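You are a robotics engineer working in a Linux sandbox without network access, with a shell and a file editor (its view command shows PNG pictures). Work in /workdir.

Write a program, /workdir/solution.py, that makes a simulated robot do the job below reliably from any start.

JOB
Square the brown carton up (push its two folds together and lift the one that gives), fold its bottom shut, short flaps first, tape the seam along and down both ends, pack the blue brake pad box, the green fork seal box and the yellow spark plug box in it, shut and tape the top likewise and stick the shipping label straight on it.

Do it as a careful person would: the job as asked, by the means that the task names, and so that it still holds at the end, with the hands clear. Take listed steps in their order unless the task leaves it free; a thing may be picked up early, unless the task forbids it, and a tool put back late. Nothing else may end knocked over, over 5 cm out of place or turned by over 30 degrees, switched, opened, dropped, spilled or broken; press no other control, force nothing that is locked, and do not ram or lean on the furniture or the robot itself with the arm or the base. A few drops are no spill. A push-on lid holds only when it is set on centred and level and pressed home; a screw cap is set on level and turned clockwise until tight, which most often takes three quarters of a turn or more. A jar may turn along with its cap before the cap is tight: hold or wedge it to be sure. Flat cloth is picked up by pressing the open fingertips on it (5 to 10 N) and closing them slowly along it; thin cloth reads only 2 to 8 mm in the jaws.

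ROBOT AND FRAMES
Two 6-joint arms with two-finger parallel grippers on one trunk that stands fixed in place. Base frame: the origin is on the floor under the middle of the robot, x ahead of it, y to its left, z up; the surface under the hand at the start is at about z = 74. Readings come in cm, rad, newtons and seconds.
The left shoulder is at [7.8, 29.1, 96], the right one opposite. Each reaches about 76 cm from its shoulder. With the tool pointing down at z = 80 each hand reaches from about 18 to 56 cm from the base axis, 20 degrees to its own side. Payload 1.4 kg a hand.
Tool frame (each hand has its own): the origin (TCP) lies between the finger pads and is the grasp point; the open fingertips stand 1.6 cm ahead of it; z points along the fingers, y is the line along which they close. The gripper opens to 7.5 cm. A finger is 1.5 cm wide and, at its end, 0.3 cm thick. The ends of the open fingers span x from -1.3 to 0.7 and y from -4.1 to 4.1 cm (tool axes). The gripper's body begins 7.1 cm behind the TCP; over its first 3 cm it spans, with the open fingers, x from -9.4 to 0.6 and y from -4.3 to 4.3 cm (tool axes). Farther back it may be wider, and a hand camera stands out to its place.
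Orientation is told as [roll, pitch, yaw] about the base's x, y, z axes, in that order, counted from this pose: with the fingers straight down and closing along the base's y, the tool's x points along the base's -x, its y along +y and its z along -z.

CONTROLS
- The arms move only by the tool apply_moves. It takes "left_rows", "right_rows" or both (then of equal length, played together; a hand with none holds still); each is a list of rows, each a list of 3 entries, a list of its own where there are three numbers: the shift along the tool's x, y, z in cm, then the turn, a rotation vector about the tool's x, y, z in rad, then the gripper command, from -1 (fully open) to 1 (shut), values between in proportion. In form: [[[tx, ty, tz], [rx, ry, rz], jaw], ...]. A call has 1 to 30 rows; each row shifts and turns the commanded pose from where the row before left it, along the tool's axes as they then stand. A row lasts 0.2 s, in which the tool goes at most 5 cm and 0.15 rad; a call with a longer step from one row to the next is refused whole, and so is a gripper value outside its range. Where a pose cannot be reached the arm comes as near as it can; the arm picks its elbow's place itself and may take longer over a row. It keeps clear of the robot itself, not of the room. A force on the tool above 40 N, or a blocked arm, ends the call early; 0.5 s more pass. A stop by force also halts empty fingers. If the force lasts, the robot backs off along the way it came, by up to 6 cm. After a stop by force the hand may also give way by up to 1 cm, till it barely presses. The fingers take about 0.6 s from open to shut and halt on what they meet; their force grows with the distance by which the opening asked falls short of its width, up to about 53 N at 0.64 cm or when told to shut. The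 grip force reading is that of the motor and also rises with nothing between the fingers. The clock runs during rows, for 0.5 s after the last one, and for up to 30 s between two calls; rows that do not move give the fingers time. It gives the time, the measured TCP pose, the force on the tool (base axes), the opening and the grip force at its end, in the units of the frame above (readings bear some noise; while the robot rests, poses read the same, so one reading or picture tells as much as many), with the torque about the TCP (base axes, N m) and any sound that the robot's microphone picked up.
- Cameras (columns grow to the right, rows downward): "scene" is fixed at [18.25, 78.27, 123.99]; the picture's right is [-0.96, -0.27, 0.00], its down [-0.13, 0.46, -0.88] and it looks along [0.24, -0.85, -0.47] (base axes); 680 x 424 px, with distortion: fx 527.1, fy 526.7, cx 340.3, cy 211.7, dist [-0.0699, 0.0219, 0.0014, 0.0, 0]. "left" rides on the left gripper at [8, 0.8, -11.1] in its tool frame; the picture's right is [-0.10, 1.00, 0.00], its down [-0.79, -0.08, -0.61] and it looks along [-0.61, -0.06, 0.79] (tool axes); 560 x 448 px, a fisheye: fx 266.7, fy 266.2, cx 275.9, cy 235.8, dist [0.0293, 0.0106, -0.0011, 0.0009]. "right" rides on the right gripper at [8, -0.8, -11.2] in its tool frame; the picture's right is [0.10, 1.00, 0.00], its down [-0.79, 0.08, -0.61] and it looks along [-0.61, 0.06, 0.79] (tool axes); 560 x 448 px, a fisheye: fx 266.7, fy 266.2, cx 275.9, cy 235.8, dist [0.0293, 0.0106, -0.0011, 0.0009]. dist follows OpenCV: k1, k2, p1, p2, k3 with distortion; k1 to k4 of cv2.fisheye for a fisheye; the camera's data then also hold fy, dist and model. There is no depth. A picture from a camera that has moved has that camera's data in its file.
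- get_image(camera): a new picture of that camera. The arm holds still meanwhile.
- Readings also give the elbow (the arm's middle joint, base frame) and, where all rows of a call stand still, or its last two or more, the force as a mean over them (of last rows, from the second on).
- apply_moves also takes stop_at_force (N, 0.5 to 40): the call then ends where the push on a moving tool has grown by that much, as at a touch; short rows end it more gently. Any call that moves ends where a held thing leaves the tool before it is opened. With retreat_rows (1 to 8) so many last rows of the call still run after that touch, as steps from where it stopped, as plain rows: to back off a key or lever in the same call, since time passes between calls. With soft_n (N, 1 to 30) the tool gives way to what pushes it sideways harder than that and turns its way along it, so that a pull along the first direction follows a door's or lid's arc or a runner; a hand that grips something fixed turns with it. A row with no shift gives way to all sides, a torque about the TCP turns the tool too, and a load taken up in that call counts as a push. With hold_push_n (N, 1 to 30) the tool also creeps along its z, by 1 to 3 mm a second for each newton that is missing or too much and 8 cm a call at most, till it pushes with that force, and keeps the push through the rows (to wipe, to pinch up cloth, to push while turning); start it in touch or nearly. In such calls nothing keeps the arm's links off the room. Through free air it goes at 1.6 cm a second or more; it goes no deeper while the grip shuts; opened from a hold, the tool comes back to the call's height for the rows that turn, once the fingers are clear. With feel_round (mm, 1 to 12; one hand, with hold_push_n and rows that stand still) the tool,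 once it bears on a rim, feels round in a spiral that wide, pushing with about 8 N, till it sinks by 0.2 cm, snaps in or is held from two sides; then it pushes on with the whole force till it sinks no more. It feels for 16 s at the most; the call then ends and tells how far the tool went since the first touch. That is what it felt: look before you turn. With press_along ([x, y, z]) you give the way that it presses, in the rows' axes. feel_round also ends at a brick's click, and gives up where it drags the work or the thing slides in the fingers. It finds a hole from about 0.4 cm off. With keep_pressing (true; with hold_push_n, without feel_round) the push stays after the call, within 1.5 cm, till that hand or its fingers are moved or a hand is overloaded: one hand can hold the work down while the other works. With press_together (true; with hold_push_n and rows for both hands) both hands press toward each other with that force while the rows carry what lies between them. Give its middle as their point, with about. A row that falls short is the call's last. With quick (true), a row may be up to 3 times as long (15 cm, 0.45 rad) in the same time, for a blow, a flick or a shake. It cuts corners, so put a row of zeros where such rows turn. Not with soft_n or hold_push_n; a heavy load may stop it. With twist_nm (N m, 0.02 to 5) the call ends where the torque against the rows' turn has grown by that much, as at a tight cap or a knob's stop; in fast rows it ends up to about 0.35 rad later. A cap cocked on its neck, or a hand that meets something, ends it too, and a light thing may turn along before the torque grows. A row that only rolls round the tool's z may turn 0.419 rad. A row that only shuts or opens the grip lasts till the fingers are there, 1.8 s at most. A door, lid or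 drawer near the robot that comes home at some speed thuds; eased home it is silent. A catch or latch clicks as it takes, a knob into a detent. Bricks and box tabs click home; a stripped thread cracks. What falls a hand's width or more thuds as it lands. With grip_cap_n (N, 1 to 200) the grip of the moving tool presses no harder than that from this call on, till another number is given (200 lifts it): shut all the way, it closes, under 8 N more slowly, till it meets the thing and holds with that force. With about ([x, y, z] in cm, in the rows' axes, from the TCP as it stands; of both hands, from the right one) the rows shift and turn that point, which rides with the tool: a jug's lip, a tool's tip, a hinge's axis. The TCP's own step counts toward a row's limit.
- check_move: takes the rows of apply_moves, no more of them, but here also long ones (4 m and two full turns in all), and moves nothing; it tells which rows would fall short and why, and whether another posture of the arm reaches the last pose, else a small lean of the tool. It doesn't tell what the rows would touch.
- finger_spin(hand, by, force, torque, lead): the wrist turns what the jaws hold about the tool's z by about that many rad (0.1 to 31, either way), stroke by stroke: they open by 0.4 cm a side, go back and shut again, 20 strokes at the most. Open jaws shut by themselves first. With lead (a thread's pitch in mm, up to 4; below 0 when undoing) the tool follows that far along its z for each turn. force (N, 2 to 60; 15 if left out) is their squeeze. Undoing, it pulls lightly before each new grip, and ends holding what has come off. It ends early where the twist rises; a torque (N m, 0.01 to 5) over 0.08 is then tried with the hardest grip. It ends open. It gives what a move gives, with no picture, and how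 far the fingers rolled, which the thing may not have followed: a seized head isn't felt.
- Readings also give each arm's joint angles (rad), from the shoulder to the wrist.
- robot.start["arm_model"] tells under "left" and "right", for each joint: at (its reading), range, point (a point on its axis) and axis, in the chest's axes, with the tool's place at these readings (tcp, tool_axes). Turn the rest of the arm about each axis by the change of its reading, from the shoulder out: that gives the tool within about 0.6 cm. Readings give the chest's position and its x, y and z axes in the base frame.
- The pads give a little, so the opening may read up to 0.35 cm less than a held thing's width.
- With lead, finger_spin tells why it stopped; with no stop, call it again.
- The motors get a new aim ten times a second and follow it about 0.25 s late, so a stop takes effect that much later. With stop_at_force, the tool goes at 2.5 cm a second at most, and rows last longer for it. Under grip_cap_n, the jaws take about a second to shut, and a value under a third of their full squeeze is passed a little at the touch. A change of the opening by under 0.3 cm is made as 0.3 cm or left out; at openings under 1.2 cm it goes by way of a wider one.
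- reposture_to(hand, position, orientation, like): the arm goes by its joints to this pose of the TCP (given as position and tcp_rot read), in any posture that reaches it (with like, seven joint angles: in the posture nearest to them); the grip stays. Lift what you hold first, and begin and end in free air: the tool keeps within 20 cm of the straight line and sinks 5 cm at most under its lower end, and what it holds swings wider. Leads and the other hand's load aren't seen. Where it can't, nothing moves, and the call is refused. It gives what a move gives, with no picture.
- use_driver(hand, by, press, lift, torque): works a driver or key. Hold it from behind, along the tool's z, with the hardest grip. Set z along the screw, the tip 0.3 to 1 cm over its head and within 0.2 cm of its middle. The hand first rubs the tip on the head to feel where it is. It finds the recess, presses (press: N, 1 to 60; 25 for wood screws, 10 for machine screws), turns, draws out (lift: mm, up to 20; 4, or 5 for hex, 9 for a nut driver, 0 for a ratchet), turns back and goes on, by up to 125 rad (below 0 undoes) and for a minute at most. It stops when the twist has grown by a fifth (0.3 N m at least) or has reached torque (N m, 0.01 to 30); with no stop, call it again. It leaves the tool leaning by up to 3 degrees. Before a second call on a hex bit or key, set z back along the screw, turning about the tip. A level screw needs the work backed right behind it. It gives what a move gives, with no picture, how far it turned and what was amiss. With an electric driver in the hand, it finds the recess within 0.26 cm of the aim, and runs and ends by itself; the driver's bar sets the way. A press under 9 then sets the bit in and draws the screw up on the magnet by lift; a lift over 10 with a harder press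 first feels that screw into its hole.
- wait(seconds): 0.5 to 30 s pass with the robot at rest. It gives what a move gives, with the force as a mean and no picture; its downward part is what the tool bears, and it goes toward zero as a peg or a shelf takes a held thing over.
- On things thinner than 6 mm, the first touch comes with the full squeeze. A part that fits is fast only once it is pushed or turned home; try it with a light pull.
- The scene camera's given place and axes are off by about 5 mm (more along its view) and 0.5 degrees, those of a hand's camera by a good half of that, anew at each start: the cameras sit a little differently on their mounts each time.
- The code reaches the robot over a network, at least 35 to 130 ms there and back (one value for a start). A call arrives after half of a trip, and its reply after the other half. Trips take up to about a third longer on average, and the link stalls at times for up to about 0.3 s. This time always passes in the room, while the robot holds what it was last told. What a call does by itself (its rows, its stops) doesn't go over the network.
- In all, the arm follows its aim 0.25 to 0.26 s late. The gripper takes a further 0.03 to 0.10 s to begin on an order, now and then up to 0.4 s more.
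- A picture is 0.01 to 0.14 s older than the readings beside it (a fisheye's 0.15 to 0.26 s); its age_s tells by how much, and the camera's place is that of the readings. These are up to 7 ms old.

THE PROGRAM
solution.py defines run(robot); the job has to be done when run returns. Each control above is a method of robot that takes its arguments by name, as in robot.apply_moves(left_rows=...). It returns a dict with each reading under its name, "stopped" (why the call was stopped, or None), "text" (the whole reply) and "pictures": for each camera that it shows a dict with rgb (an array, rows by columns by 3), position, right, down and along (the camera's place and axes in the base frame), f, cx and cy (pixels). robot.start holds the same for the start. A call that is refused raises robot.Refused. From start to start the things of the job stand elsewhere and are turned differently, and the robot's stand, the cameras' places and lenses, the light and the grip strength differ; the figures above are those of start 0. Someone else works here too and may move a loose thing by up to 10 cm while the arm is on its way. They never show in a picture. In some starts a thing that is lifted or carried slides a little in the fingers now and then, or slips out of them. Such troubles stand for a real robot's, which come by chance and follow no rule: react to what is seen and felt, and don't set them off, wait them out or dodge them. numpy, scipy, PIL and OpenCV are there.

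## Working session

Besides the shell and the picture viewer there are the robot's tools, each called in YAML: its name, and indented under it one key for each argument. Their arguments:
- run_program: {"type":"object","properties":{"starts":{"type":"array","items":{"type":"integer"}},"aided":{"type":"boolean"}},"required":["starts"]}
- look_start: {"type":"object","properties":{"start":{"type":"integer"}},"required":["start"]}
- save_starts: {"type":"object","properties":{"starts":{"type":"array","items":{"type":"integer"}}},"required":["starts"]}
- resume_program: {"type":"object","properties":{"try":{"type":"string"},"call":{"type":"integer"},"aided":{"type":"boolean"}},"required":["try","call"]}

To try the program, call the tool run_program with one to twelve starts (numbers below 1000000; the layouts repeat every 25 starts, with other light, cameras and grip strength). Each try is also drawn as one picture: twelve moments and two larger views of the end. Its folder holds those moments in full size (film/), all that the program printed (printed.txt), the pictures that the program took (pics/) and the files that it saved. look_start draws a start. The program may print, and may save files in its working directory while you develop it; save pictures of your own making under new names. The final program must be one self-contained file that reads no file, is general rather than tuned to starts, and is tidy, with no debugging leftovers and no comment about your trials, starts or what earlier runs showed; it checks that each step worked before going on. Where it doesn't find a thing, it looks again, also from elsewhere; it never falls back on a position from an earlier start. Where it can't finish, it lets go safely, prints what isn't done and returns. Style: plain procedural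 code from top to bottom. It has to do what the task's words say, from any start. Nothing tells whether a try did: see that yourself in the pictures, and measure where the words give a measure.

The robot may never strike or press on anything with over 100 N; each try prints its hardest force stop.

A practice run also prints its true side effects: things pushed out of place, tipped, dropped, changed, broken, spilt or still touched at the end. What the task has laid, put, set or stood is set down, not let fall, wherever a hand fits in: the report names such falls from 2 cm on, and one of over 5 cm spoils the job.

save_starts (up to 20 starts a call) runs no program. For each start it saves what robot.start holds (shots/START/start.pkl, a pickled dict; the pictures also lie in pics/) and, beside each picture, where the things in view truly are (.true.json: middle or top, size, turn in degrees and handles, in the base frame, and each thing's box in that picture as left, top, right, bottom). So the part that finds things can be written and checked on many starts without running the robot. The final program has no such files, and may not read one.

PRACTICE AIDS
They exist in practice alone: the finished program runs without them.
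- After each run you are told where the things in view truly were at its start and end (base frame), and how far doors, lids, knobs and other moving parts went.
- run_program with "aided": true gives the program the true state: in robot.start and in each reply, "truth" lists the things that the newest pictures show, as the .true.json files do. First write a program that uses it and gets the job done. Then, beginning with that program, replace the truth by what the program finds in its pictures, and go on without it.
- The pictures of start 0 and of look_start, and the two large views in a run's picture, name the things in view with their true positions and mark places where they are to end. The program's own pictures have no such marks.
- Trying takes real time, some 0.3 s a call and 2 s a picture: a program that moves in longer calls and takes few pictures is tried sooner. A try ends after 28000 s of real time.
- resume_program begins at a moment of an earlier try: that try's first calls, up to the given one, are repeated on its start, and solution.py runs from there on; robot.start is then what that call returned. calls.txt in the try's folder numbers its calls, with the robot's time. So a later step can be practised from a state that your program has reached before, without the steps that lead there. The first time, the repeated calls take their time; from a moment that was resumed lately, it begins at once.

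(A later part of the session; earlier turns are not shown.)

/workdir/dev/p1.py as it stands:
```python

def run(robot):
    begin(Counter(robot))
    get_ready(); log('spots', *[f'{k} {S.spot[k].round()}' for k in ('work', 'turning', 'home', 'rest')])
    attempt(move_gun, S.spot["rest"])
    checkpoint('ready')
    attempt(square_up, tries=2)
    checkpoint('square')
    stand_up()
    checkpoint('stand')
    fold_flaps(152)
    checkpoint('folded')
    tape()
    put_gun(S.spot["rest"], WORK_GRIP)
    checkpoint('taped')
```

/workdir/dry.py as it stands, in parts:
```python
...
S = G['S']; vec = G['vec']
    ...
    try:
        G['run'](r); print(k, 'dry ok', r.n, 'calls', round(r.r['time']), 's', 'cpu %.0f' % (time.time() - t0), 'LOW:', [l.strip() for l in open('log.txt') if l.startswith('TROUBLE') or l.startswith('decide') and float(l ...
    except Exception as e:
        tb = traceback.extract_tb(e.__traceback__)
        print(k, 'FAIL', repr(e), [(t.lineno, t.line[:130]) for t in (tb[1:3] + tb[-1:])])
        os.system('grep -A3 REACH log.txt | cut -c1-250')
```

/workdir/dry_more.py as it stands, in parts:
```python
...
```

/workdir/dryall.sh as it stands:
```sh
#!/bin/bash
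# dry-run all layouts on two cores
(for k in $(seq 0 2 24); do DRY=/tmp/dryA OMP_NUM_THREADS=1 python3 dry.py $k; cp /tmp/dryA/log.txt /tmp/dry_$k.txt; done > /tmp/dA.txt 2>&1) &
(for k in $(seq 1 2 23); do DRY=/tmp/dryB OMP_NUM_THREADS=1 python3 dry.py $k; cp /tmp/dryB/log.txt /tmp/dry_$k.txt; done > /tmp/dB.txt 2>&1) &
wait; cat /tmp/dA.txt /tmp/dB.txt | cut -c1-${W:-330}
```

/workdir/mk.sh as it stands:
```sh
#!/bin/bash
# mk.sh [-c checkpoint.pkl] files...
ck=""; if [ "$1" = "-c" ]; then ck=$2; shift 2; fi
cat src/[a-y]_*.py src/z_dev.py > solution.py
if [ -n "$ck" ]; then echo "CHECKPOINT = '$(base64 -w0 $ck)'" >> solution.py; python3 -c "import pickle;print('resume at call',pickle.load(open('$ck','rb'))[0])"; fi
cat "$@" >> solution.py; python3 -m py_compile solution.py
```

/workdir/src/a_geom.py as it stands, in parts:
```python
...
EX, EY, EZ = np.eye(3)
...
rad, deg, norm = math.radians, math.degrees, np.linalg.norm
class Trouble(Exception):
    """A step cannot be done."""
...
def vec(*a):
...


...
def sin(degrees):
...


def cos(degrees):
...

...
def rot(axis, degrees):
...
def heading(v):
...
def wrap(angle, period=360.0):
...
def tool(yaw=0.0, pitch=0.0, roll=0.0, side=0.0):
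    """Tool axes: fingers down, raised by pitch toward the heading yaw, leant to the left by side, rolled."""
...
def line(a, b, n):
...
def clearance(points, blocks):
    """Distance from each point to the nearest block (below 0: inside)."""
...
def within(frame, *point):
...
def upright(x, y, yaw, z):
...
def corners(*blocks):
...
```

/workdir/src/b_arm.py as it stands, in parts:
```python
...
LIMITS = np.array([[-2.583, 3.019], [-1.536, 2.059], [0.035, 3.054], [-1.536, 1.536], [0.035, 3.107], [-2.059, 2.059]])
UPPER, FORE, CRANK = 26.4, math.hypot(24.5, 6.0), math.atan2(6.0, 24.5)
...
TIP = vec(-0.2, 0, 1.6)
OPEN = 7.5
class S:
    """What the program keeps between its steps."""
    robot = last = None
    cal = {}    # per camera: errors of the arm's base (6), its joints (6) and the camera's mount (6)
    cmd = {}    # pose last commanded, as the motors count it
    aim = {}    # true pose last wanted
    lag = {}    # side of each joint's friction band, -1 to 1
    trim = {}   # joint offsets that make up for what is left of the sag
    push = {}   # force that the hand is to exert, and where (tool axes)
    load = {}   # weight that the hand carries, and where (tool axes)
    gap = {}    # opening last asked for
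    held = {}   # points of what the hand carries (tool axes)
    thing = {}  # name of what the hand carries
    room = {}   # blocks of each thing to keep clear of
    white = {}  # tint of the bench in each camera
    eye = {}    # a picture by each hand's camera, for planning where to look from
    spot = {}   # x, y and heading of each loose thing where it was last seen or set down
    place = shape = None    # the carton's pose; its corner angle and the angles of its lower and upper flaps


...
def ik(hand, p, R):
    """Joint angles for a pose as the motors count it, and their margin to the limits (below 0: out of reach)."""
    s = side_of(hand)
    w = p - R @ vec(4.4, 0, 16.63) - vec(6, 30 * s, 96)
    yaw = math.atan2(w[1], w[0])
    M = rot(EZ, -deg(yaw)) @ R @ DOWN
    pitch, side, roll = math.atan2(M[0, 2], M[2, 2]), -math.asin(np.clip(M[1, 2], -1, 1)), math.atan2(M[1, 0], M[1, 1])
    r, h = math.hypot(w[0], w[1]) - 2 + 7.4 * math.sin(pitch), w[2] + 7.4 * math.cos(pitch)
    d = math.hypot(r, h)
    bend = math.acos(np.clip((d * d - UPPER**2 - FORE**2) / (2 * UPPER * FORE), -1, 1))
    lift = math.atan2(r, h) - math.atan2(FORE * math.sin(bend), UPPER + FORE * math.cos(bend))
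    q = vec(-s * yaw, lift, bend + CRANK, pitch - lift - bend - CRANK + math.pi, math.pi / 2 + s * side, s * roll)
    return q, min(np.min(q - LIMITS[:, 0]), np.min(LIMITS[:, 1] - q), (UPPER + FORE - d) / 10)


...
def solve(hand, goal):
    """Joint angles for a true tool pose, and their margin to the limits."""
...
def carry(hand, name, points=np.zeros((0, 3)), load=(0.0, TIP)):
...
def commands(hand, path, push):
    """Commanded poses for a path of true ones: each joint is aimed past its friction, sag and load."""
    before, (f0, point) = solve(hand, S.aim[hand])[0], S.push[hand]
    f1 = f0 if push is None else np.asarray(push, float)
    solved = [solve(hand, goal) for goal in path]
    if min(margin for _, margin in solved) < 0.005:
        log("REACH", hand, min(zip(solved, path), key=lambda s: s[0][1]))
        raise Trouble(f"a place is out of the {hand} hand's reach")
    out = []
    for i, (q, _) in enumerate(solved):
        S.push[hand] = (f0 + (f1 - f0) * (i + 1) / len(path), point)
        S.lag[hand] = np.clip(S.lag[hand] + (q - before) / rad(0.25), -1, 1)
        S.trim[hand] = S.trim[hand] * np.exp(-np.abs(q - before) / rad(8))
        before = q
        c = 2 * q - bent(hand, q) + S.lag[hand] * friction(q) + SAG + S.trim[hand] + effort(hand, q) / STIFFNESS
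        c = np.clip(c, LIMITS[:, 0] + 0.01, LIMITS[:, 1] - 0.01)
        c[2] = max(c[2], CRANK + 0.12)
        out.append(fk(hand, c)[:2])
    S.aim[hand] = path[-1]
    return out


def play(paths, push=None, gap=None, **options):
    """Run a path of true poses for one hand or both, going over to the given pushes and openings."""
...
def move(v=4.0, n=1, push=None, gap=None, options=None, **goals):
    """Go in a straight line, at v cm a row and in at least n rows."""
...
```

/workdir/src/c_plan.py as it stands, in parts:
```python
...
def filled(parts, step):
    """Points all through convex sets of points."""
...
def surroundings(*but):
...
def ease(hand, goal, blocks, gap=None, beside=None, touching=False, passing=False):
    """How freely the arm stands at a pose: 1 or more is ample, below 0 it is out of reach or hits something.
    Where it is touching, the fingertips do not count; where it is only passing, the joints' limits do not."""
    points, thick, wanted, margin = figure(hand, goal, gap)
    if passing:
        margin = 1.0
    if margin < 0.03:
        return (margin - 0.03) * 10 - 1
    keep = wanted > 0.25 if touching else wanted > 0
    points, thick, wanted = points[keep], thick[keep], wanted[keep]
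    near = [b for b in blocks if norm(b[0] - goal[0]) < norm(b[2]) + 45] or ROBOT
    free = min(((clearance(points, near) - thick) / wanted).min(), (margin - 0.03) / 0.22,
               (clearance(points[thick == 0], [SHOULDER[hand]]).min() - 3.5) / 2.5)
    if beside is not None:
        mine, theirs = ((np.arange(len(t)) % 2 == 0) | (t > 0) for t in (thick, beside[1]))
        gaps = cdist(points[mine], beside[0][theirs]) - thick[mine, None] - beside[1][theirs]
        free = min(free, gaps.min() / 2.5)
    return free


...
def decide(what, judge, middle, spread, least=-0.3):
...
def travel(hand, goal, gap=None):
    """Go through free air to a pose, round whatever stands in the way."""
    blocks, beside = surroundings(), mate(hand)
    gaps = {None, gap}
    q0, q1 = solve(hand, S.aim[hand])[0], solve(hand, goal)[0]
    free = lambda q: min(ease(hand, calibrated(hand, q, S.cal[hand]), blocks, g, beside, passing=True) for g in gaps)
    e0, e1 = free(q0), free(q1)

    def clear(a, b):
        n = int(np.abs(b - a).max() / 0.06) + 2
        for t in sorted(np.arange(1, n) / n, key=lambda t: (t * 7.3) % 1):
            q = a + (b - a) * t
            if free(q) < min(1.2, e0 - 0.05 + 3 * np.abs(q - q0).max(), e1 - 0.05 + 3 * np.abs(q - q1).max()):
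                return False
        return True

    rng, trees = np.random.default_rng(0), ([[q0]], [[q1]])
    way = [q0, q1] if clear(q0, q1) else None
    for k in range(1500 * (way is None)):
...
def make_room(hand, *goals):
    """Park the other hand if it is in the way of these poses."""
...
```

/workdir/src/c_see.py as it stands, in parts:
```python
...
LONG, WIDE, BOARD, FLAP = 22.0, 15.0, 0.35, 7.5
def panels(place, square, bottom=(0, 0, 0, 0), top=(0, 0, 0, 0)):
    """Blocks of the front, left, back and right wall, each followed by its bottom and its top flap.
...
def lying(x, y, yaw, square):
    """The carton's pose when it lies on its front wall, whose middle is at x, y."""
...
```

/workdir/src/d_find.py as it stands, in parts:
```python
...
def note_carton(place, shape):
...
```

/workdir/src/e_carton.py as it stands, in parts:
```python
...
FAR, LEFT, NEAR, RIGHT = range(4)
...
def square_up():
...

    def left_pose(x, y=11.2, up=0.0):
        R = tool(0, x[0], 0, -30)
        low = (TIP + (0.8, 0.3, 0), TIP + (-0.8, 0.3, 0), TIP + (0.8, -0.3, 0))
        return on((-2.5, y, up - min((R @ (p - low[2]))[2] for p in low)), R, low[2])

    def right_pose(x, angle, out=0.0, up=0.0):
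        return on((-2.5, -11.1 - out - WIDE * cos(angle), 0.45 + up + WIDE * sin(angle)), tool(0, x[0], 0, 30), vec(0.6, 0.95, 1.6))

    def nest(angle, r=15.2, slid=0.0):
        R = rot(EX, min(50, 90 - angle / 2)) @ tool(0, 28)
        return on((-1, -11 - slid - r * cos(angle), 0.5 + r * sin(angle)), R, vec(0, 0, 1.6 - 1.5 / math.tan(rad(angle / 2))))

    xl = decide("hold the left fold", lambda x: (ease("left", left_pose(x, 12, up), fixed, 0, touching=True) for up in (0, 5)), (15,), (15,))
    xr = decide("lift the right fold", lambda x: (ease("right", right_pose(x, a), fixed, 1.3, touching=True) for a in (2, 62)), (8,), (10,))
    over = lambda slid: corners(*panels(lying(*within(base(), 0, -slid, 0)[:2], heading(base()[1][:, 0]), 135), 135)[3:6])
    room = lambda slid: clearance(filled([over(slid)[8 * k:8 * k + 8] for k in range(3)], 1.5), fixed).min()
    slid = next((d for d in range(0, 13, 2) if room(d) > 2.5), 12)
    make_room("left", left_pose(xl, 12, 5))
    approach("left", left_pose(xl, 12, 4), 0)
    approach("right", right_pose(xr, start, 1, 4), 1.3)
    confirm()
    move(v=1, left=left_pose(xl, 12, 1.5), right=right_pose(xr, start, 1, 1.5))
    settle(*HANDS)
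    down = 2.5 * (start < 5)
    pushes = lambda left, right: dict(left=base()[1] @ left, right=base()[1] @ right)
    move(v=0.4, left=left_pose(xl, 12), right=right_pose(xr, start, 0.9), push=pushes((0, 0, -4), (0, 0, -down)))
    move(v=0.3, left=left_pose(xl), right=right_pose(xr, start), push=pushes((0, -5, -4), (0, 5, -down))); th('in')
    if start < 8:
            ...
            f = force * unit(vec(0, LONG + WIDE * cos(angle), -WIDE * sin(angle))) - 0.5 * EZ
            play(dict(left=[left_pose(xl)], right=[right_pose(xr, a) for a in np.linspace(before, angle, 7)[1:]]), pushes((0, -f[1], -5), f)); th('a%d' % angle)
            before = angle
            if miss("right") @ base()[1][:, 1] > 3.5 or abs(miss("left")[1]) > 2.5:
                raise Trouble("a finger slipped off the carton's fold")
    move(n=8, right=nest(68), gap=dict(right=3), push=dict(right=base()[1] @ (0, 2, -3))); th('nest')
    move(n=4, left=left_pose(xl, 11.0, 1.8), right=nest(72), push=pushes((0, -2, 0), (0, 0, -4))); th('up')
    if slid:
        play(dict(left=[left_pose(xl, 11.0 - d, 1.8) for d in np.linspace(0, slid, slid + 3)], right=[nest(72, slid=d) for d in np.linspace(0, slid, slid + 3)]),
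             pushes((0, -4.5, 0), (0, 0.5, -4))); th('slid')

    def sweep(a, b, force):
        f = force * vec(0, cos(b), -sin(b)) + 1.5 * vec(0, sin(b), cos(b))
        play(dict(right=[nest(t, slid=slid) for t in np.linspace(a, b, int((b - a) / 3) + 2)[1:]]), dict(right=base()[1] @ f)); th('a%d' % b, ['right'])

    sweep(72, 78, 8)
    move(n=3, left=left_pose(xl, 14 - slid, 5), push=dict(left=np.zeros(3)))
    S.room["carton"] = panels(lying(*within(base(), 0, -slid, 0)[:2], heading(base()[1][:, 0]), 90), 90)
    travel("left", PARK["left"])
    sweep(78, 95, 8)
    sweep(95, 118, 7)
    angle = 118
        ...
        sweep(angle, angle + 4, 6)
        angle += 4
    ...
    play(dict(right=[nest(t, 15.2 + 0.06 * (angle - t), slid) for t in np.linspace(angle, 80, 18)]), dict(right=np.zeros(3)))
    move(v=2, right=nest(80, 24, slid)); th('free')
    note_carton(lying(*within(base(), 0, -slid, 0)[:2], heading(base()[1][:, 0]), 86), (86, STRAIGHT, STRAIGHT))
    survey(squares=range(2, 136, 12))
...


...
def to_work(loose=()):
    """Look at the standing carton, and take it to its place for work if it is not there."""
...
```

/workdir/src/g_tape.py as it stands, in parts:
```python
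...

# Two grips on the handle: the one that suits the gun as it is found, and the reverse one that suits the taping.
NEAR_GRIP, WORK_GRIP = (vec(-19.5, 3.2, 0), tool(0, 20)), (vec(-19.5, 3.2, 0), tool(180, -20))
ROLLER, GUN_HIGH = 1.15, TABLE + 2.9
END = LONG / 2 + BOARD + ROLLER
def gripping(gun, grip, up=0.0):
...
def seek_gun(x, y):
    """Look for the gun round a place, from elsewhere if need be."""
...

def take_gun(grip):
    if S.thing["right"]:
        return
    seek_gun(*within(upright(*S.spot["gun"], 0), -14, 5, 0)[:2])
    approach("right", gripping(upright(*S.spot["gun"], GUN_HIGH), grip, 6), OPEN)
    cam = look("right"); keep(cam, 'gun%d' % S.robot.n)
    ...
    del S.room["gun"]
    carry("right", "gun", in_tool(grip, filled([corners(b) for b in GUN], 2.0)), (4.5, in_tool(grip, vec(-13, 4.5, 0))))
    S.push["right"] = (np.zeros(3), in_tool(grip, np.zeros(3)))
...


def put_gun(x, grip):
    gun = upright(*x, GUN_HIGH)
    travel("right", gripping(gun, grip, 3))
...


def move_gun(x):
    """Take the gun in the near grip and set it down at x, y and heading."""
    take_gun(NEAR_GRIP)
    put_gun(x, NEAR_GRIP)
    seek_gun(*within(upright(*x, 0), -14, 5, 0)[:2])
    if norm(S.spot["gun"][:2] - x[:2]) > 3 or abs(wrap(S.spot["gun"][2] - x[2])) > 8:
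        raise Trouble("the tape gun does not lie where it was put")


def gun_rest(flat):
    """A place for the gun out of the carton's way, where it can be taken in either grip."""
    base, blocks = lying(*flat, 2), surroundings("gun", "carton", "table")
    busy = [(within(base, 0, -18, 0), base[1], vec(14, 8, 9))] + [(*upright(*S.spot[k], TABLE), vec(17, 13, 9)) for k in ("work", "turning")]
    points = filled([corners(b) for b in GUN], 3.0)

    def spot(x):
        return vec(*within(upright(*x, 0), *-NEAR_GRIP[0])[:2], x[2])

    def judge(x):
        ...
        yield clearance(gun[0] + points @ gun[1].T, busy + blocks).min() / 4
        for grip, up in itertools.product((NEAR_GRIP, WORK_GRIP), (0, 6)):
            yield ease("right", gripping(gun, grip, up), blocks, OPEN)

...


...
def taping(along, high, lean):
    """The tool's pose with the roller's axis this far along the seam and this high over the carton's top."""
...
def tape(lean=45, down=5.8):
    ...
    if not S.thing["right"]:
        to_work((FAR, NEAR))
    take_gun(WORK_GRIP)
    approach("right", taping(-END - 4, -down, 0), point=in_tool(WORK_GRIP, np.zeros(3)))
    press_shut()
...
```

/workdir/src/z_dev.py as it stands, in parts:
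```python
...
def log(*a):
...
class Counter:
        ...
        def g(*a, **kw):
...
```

```bash
cd /workdir; rm dry_more.py; python3 - <<'EOF'
p='src/b_arm.py'; s=open(p).read()
s=s.replace("return q, min(np.min(q - LIMITS[:, 0]), np.min(LIMITS[:, 1] - q), (UPPER + FORE - d) / 10)","return q, min(np.min(q - LIMITS[:, 0]), np.min(LIMITS[:, 1] - q), (UPPER + FORE - d) / 10, (math.hypot(w[0], w[1]) - 3) / 15)")
s=s.replace('''log("REACH", hand, min(zip(solved, path), key=lambda s: s[0][1]))''','''log("REACH", hand, *min(((q, m, g[0]) for (q, m), g in zip(solved, path)), key=lambda s: s[1]))''')
open(p,'w').write(s)
p='src/c_plan.py'; s=open(p).read()
s=s.replace('''    if passing:
        margin = 1.0
    if margin < 0.03:
        return (margin - 0.03) * 10 - 1
''','''    if margin < 0.03:
        return (margin - 0.03) * 10 - 1
''').replace("(margin - 0.03) / 0.22,\n","(margin - 0.03) / 0.22 + 9 * passing,\n")
s=s.replace('''    e0, e1 = free(q0), free(q1)
''','''    e0, e1 = free(q0), free(q1)
    if solve(hand, goal)[1] < 0.01:
        log("REACH", hand, q1, goal[0])
        raise Trouble(f"a place is out of the {hand} hand's reach")
''')
open(p,'w').write(s)
p='src/e_carton.py'; s=open(p).read()
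s=s.replace("R = tool(0, x[0], 0, -30)","R = tool(0, x[0], 0, -x[1])")
s=s.replace('''for up in (0, 5)), (15,), (15,))''','''for up in (0, 5)), (15, 30), (15, 5))''')
s=s.replace('''    make_room("left", left_pose(xl, 12, 5))
''','''    xs = decide("slide the carton", lambda x: (ease("left", left_pose(x, 11 - slid, up), fixed, 0, touching=True) for up in (1.8, 5)), xl, (15, 10))
    make_room("left", left_pose(xl, 12, 5))
''')
s=s.replace('''        play(dict(left=[left_pose(xl, 11.0 - d, 1.8) for d in np.linspace(0, slid, slid + 3)], right=[nest(72, slid=d) for d in np.linspace(0, slid, slid + 3)]),
''','''        shares = np.linspace(0, 1, slid + 3)
        play(dict(left=[left_pose(xl + t * (xs - xl), 11 - t * slid, 1.8) for t in shares], right=[nest(72, slid=t * slid) for t in shares]),
''')
s=s.replace("move(n=3, left=left_pose(xl, 14 - slid, 5)","move(n=3, left=left_pose(xs, 14 - slid, 5)")
open(p,'w').write(s)
p='src/g_tape.py'; s=open(p).read()
s=s.replace('''# Two grips on the handle: the one that suits the gun as it is found, and the reverse one that suits the taping.
NEAR_GRIP, WORK_GRIP = (vec(-19.5, 3.2, 0), tool(0, 20)), (vec(-19.5, 3.2, 0), tool(180, -20))
''','''# The gun is carried about in a grip from behind the handle, but taping needs the reverse grip.
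HANDLE = vec(-19.5, 3.2, 0)
WORK_GRIP = (HANDLE, tool(180, -20))
''')
s=s.replace('''def take_gun(grip):
    if S.thing["right"]:
        return
    seek_gun(*within(upright(*S.spot["gun"], 0), -14, 5, 0)[:2])
''','''def locate_gun():
    seek_gun(*within(upright(*S.spot["gun"], 0), -14, 5, 0)[:2])


def take_gun(grip):
''')
s=s.replace('''    carry("right", "gun",''','''    S.grip = grip
    carry("right", "gun",''')
s=s.replace('''def put_gun(x, grip):
    gun = upright(*x, GUN_HIGH)''','''def put_gun(x):
    gun, grip = upright(*x, GUN_HIGH), S.grip''')
a=s.index('def move_gun'); b=s.index('def gun_rest')
s=s[:a]+'''def move_gun(x):
    """Take the gun from behind and set it down at x, y and heading."""
    if not S.thing["right"]:
        locate_gun()
        grip, blocks = lambda p: (HANDLE - max(p[1], 0) * EX, tool(0, p[0])), surroundings("gun")
        ways = list(itertools.product((upright(*S.spot["gun"], GUN_HIGH), upright(*x, GUN_HIGH)), (6, 0)))
        take_gun(grip(decide("take the gun", lambda p: (ease("right", gripping(gun, grip(p), up), blocks, OPEN) for gun, up in ways), (20, 0), (12, 1))))
    put_gun(x)
    locate_gun()
    if norm(S.spot["gun"][:2] - x[:2]) > 3 or abs(wrap(S.spot["gun"][2] - x[2])) > 8:
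        raise Trouble("the tape gun does not lie where it was put")


'''+s[b:]
s=s.replace("*-NEAR_GRIP[0])","*-HANDLE)").replace("itertools.product((NEAR_GRIP, WORK_GRIP), (0, 6))","itertools.product(((HANDLE, tool(0, 30)), WORK_GRIP), (0, 6))")
s=s.replace('''        to_work((FAR, NEAR))
    take_gun(WORK_GRIP)''','''        to_work((FAR, NEAR))
        locate_gun()
        take_gun(WORK_GRIP)''')
open(p,'w').write(s)
p='src/b_arm.py'; s=open(p).read()
s=s.replace('''    place = shape = None ''','''    grip = None             # where and how the gun is held, in its own axes
    place = shape = None ''')
open(p,'w').write(s)
p='dry.py'; s=open(p).read()
s=s.replace("os.system('grep -A3 REACH log.txt | cut -c1-250')","os.system('grep -B2 -m1 -e REACH -e TROUBLE log.txt | cut -c1-150')")
s=s.replace("print(k, 'FAIL', repr(e), [(t.lineno, t.line[:130]) for t in (tb[1:3] + tb[-1:])])","print(k, 'FAIL', repr(e), [t.name + ':%d' % t.lineno for t in tb[2:]], flush=True)")
s=s.replace("print(k, 'dry ok', r.n, 'calls', round(r.r['time']), 's', 'cpu %.0f' % (time.time() - t0), 'LOW:',","print(k, 'ok', r.n, 'cpu %.0f' % (time.time() - t0),")
open(p,'w').write(s)
EOF
sed -i 's/put_gun(S.spot\["rest"\], WORK_GRIP)/put_gun(S.spot["rest"])/' dev/p1.py; ./mk.sh dev/p1.py; W=200 ./dryall.sh | head -60
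```

```text
0 ok 198 cpu 13 []
2 FAIL Trouble("a place is out of the right hand's reach") ['attempt:633', 'square_up:1275', 'move:389', 'play:355', 'commands:333']
decide lift the right fold [21.42] 1.0
decide slide the carton [36.84 30.26] 1.0
REACH right [-0.61  1.19  0.24  1.73  0.61 -0.39] -0.19377180943473116 [ 51.49 -46.54  98.03]
4 FAIL Trouble("a place is out of the right hand's reach") ['attempt:633', 'square_up:1275', 'move:389', 'play:355', 'commands:333']
decide lift the right fold [23.81] 1.0
decide slide the carton [35.94 35.91] 1.0
REACH right [-0.61  1.2   0.24  1.73  0.61 -0.39] -0.2057715563088287 [ 52.09 -47.04  98.03]
6 FAIL Trouble("a place is out of the right hand's reach") ['attempt:633', 'square_up:1233', 'approach:611', 'travel:571']
decide lift the right fold [30.02] 0.34
decide slide the carton [38.12 37.19] 1.0
REACH right [-0.69  1.46  0.25  1.43  0.86 -0.83] [ 50.56 -55.71  80.06]
8 ok 195 cpu 14 []
10 ok 195 cpu 14 ['decide fold a short flap [21.58  5.71  3.41] 0.09']
12 ok 199 cpu 13 []
14 ok 195 cpu 13 []
16 ok 198 cpu 15 []
18 ok 198 cpu 14 []
20 ok 195 cpu 15 []
22 ok 195 cpu 16 []
24 ok 197 cpu 14 []
1 ok 198 cpu 13 []
3 ok 198 cpu 15 []
5 FAIL Trouble("a place is out of the right hand's reach") ['attempt:633', 'square_up:1275', 'move:389', 'play:355', 'commands:333']
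decide lift the right fold [8.] 1.0
decide slide the carton [17.42 27.36] 1.0
REACH right [-0.75  0.77  1.02  1.56  0.63 -0.61] -0.021438119372157116 [ 42.09 -47.04  98.03]
7 ok 198 cpu 15 []
9 ok 197 cpu 14 []
11 ok 197 cpu 13 []
13 ok 199 cpu 14 []
15 ok 199 cpu 16 []
17 FAIL Trouble("a place is out of the right hand's reach") ['attempt:633', 'square_up:1256', 'play:355', 'commands:333']
decide lift the right fold [23.12] 1.0
decide slide the carton [36.1  37.95] 1.0
REACH right [-0.76  1.38  0.24  1.75  0.63 -0.63] -0.21041965879332025 [ 47.22 -52.38  88.69]
19 ok 199 cpu 15 []
21 ok 196 cpu 17 ['decide fold a short flap [20.74  2.03  3.61] 0.1']
23 ok 198 cpu 13 []
```

```bash
cd /workdir; python3 - <<'EOF'
p='src/e_carton.py'; s=open(p).read()
a=s.index('    def left_pose'); b=s.index('    make_room("left", left_pose(xl, 12, 5))')
s=s[:a]+'''    near = np.interp(norm(within(base(), 0, -26, 0)[:2] - (6, -30)), (45, 50), (2.5, 4))

    def left_pose(x, y=11.2, up=0.0):
        R = tool(0, x[0], 0, -x[1])
        low = (TIP + (0.8, 0.3, 0), TIP + (-0.8, 0.3, 0), TIP + (0.8, -0.3, 0))
        return on((-near, y, up - min((R @ (p - low[2]))[2] for p in low)), R, low[2])

    def right_pose(x, angle, out=0.0, up=0.0):
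        return on((-near, -11.1 - out - WIDE * cos(angle), 0.45 + up + WIDE * sin(angle)), tool(0, x[0], 0, 30), vec(0.6, 0.95, 1.6))

    def nest_pose(x, angle, r=15.2, slid=0.0):
        Q = rot(EX, min(x[1], 90 - angle / 2))
        ridge = vec(2 - near, -11 - slid - r * cos(angle), 0.5 + r * sin(angle))
        return on(ridge - Q @ EZ * (0.1 + 1.5 / math.tan(rad(angle / 2))), Q @ tool(0, x[0]), vec(0.6, 0, 1.6))

    slid_to = lambda slid, angle: lying(*within(base(), 0, -slid, 0)[:2], heading(base()[1][:, 0]), angle)
    room = lambda slid: clearance(filled([corners(b) for b in panels(slid_to(slid, 135), 135)[3:6]], 1.5), fixed).min()
    slid = next((d for d in range(12) if room(d) > 1.8), 12)
    free = lambda hand, gap, *goals: (ease(hand, goal, fixed, gap, touching=True) for goal in goals)
    xl = decide("hold the left fold", lambda x: free("left", 0, left_pose(x, 12), left_pose(x, 12, 5)), (15, 30), (15, 5))
    xs = decide("slide the carton", lambda x: free("left", 0, left_pose(x, 11 - slid, 1.8), left_pose(x, 11 - slid, 5)), xl, (15, 10))
    xr = decide("lift the right fold", lambda x: free("right", 1.3, right_pose(x, 2), right_pose(x, 2, 1, 3), right_pose(x, 62)), (8,), (10,))
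    nest = functools.partial(nest_pose, decide("bend the walls", lambda x: free("right", 3, nest_pose(x, 68), nest_pose(x, 72, 15.2, slid), nest_pose(x, 80, 19, slid)), (28, 50), (10, 4)))
'''+s[b:]
s=s.replace("right_pose(xr, start, 1, 4), 1.3)","right_pose(xr, start, 1, 3), 1.3)")
s=s.replace("panels(lying(*within(base(), 0, -slid, 0)[:2], heading(base()[1][:, 0]), 90), 90)","panels(slid_to(slid, 90), 90)")
s=s.replace("note_carton(lying(*within(base(), 0, -slid, 0)[:2], heading(base()[1][:, 0]), 86),","note_carton(slid_to(slid, 86),")
s=s.replace("nest(80, 24, slid)","nest(80, 19, slid)")
open(p,'w').write(s)
EOF
./mk.sh dev/p1.py; for k in 2 4 5 6 17 10 21; do OMP_NUM_THREADS=1 python3 dry.py $k; grep -e spots -e 'the walls' -e 'right fold' -e 'take the gun' /tmp/dry/log.txt | cut -c1-80; done
```

```text
2 ok 194 cpu 18 ['decide fold a short flap [20.35  1.17  3.69] 0.08']
spots work [ 47. -25. 125.] turning [ 45. -23.  92.] home [ 69. -65.  -8.] rest 
decide take the gun [29.77  0.16] 1.0
decide lift the right fold [20.84] 1.0
decide bend the walls [28.52 50.  ] 1.0
4 ok 197 cpu 17 []
spots work [ 48. -23. 125.] turning [ 46. -18.  92.] home [ 70. -66.  -8.] rest 
decide take the gun [29.7  0.1] 1.0
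decide lift the right fold [22.99] 1.0
decide bend the walls [29.43 49.82] 1.0
5 ok 198 cpu 17 []
spots work [ 46. -26. 125.] turning [ 44. -24.  92.] home [ 60. -66.  -8.] rest 
decide take the gun [20.  0.] 1.0
decide lift the right fold [8.] 1.0
decide bend the walls [28. 50.] 1.0
6 ok 194 cpu 17 ['decide fold a short flap [24.81 -1.69  3.01] 0.14', 'plan fold a short flap 0.35 -18:[[-59, -27, -79, 4]] 30:[[-59, -27, -79, 4]] 70:[[-59, -27, -79, 4]] 100:[[-53, -27, -79, 4]] 128:[[-40, -22, -73, 3]]']
spots work [ 48. -29. 125.] turning [ 46. -27.  92.] home [ 70. -71.  -8.] rest 
decide take the gun [32.81  0.21] 1.0
decide lift the right fold [31.21] 0.53
decide bend the walls [30.93 49.82] 1.0
17 ok 196 cpu 15 []
spots work [ 46. -23. 125.] turning [ 44. -28.  92.] home [ 65. -71.  -8.] rest 
decide take the gun [29.76  0.1 ] 1.0
decide lift the right fold [24.56] 1.0
decide bend the walls [33.13 49.4 ] 1.0
10 ok 195 cpu 14 ['decide fold a short flap [21.58  5.71  3.41] 0.09']
spots work [ 46. -24. 125.] turning [ 44. -21.  92.] home [ 65. -66.  -8.] rest 
decide take the gun [29.76  0.1 ] 1.0
decide lift the right fold [14.02] 1.0
decide bend the walls [28. 50.] 1.0
21 ok 196 cpu 16 ['decide fold a short flap [20.74  2.03  3.61] 0.1']
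spots work [ 48. -23. 125.] turning [ 46. -18.  92.] home [ 70. -60.  -8.] rest 
decide take the gun [28.91  0.11] 1.0
decide lift the right fold [13.2] 1.0
decide bend the walls [28. 50.] 1.0
```

run_program:
  starts: [1]
  aided: true

```text
start 1: the program crashed; ended at 620 s after 348 calls; force stops 0; side effects: none; picture: runs/067_start1/film.png
truly, at the start (base frame, cm): brown carton middle [48.0, -12.0, 74.2], turned -90.0 degrees; blue brake pad box middle [46.6, 25.2, 75.8], turned -9.0 degrees; brown carton inside top [43.5, -12.0, 81.8], turned -90.0 degrees; green fork seal box middle [43.9, 10.5, 75.7], turned -10.0 degrees; yellow spark plug box middle [45.8, 17.7, 75.7], turned -8.0 degrees; shipping label middle [59.9, 13.0, 81.5], turned -90.0 degrees; brown carton left bottom flap middle [39.5, -8.5, 74.8], turned to 0.0 degrees (shut 90.0, open 0.0); brown carton front bottom flap middle [39.1, -12.0, 74.2], turned to 0.0 degrees (shut 90.0, open 0.0); brown carton left wall middle [48.0, -8.5, 74.8], turned to 2.0 degrees (shut 90.0, open 0.0); brown carton back bottom flap middle [39.1, -27.0, 75.1], turned to 0.0 degrees (shut 90.0, open 0.0); brown carton right bottom flap middle [39.5, -30.5, 74.4], turned to -0.0 degrees (shut 90.0, open 0.0); brown carton back wall middle [48.0, -27.0, 75.1], turned to 178.0 degrees (shut 90.0, open 0.0); brown carton left top flap middle [56.5, -8.5, 74.8], turned to 0.0 degrees (shut 90.0, open 0.0); brown carton front top flap middle [56.9, -12.0, 74.2], turned to 0.0 degrees (shut 90.0, open 0.0); brown carton right wall middle [48.0, -30.5, 74.4], turned to 2.0 degrees (shut 90.0, open 0.0); brown carton back top flap middle [56.9, -27.0, 75.1], turned to 0.0 degrees (shut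 90.0, open 0.0)
truly, at the end (base frame, cm): brown carton middle [35.8, -21.6, 86.6], turned -60.0 degrees; green fork seal box middle [43.9, 10.5, 75.7], turned -10.0 degrees; yellow spark plug box middle [45.8, 17.7, 75.7], turned -8.0 degrees; brown carton right bottom flap middle [47.7, -26.9, 95.0], turned to 13.0 degrees (shut 90.0, open 0.0); brown carton front bottom flap middle [35.7, -21.6, 95.5], turned to -0.4 degrees (shut 90.0, open 0.0); brown carton right wall middle [48.1, -27.6, 86.6], turned to 88.4 degrees (shut 90.0, open 0.0); brown carton left bottom flap middle [37.0, -8.2, 95.1], turned to 0.0 degrees (shut 90.0, open 0.0); brown carton back bottom flap middle [49.3, -14.3, 95.5], turned to 0.0 degrees (shut 90.0, open 0.0); brown carton left wall middle [37.0, -8.2, 86.6], turned to 88.4 degrees (shut 90.0, open 0.0); brown carton right top flap middle [48.1, -27.6, 78.2], turned to -0.0 degrees (shut 90.0, open 0.0); brown carton back wall middle [49.3, -14.3, 86.6], turned to 91.6 degrees (shut 90.0, open 0.0); brown carton front top flap middle [35.8, -21.6, 77.8], turned to 0.4 degrees (shut 90.0, open 0.0); brown carton left top flap middle [37.0, -8.2, 78.2], turned to -0.0 degrees (shut 90.0, open 0.0); red tape gun middle [40.8, -58.8, 76.9], turned 29.0 degrees; carton leaflet middle [83.0, -18.1, 87.3], turned -100.0 degrees
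truly, parts that move: brown carton left bottom flap turns from 90 (shut) to 0 (open) degrees: 0 at the start, 0 to 0 on the way, 0 at the end; brown carton front bottom flap turns from 90 (shut) to 0 (open) degrees: 0 at the start, -2.8 to 0.9 on the way, -0.4 at the end; brown carton left wall turns from 90 (shut) to 0 (open) degrees: 2 at the start, 2 to 133.4 on the way, 88.4 at the end; brown carton back bottom flap turns from 90 (shut) to 0 (open) degrees: 0 at the start, 0 to 0 on the way, 0 at the end; brown carton right bottom flap turns from 90 (shut) to 0 (open) degrees: -0 at the start, -0 to 30.6 on the way, 13 at the end; brown carton back wall turns from 90 (shut) to 0 (open) degrees: 178 at the start, 46.6 to 178 on the way, 91.6 at the end; brown carton left top flap turns from 90 (shut) to 0 (open) degrees: 0 at the start, 0 to 0 on the way, -0 at the end; brown carton front top flap turns from 90 (shut) to 0 (open) degrees: 0 at the start, -1.3 to 2.5 on the way, 0.4 at the end
Traceback (most recent call last):
  File "solution.py", line 1864, in run
    fold_flaps(152)
    ~~~~~~~~~~^^^^^
  File "solution.py", line 1544, in fold_flaps
    attempt(fold_right_flap, limit)
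    ~~~~~~~^^^^^^^^^^^^^^^^^^^^^^^^
  File "solution.py", line 633, in attempt
    return step(*args)
  File "solution.py", line 1463, in fold_right_flap
    crimp(RIGHT, limit, True)
    ~~~~~^^^^^^^^^^^^^^^^^^^^
  File "solution.py", line 1452, in crimp
    raise Trouble("a short flap does not give")
<run_path>.Trouble: a short flap does not give
```

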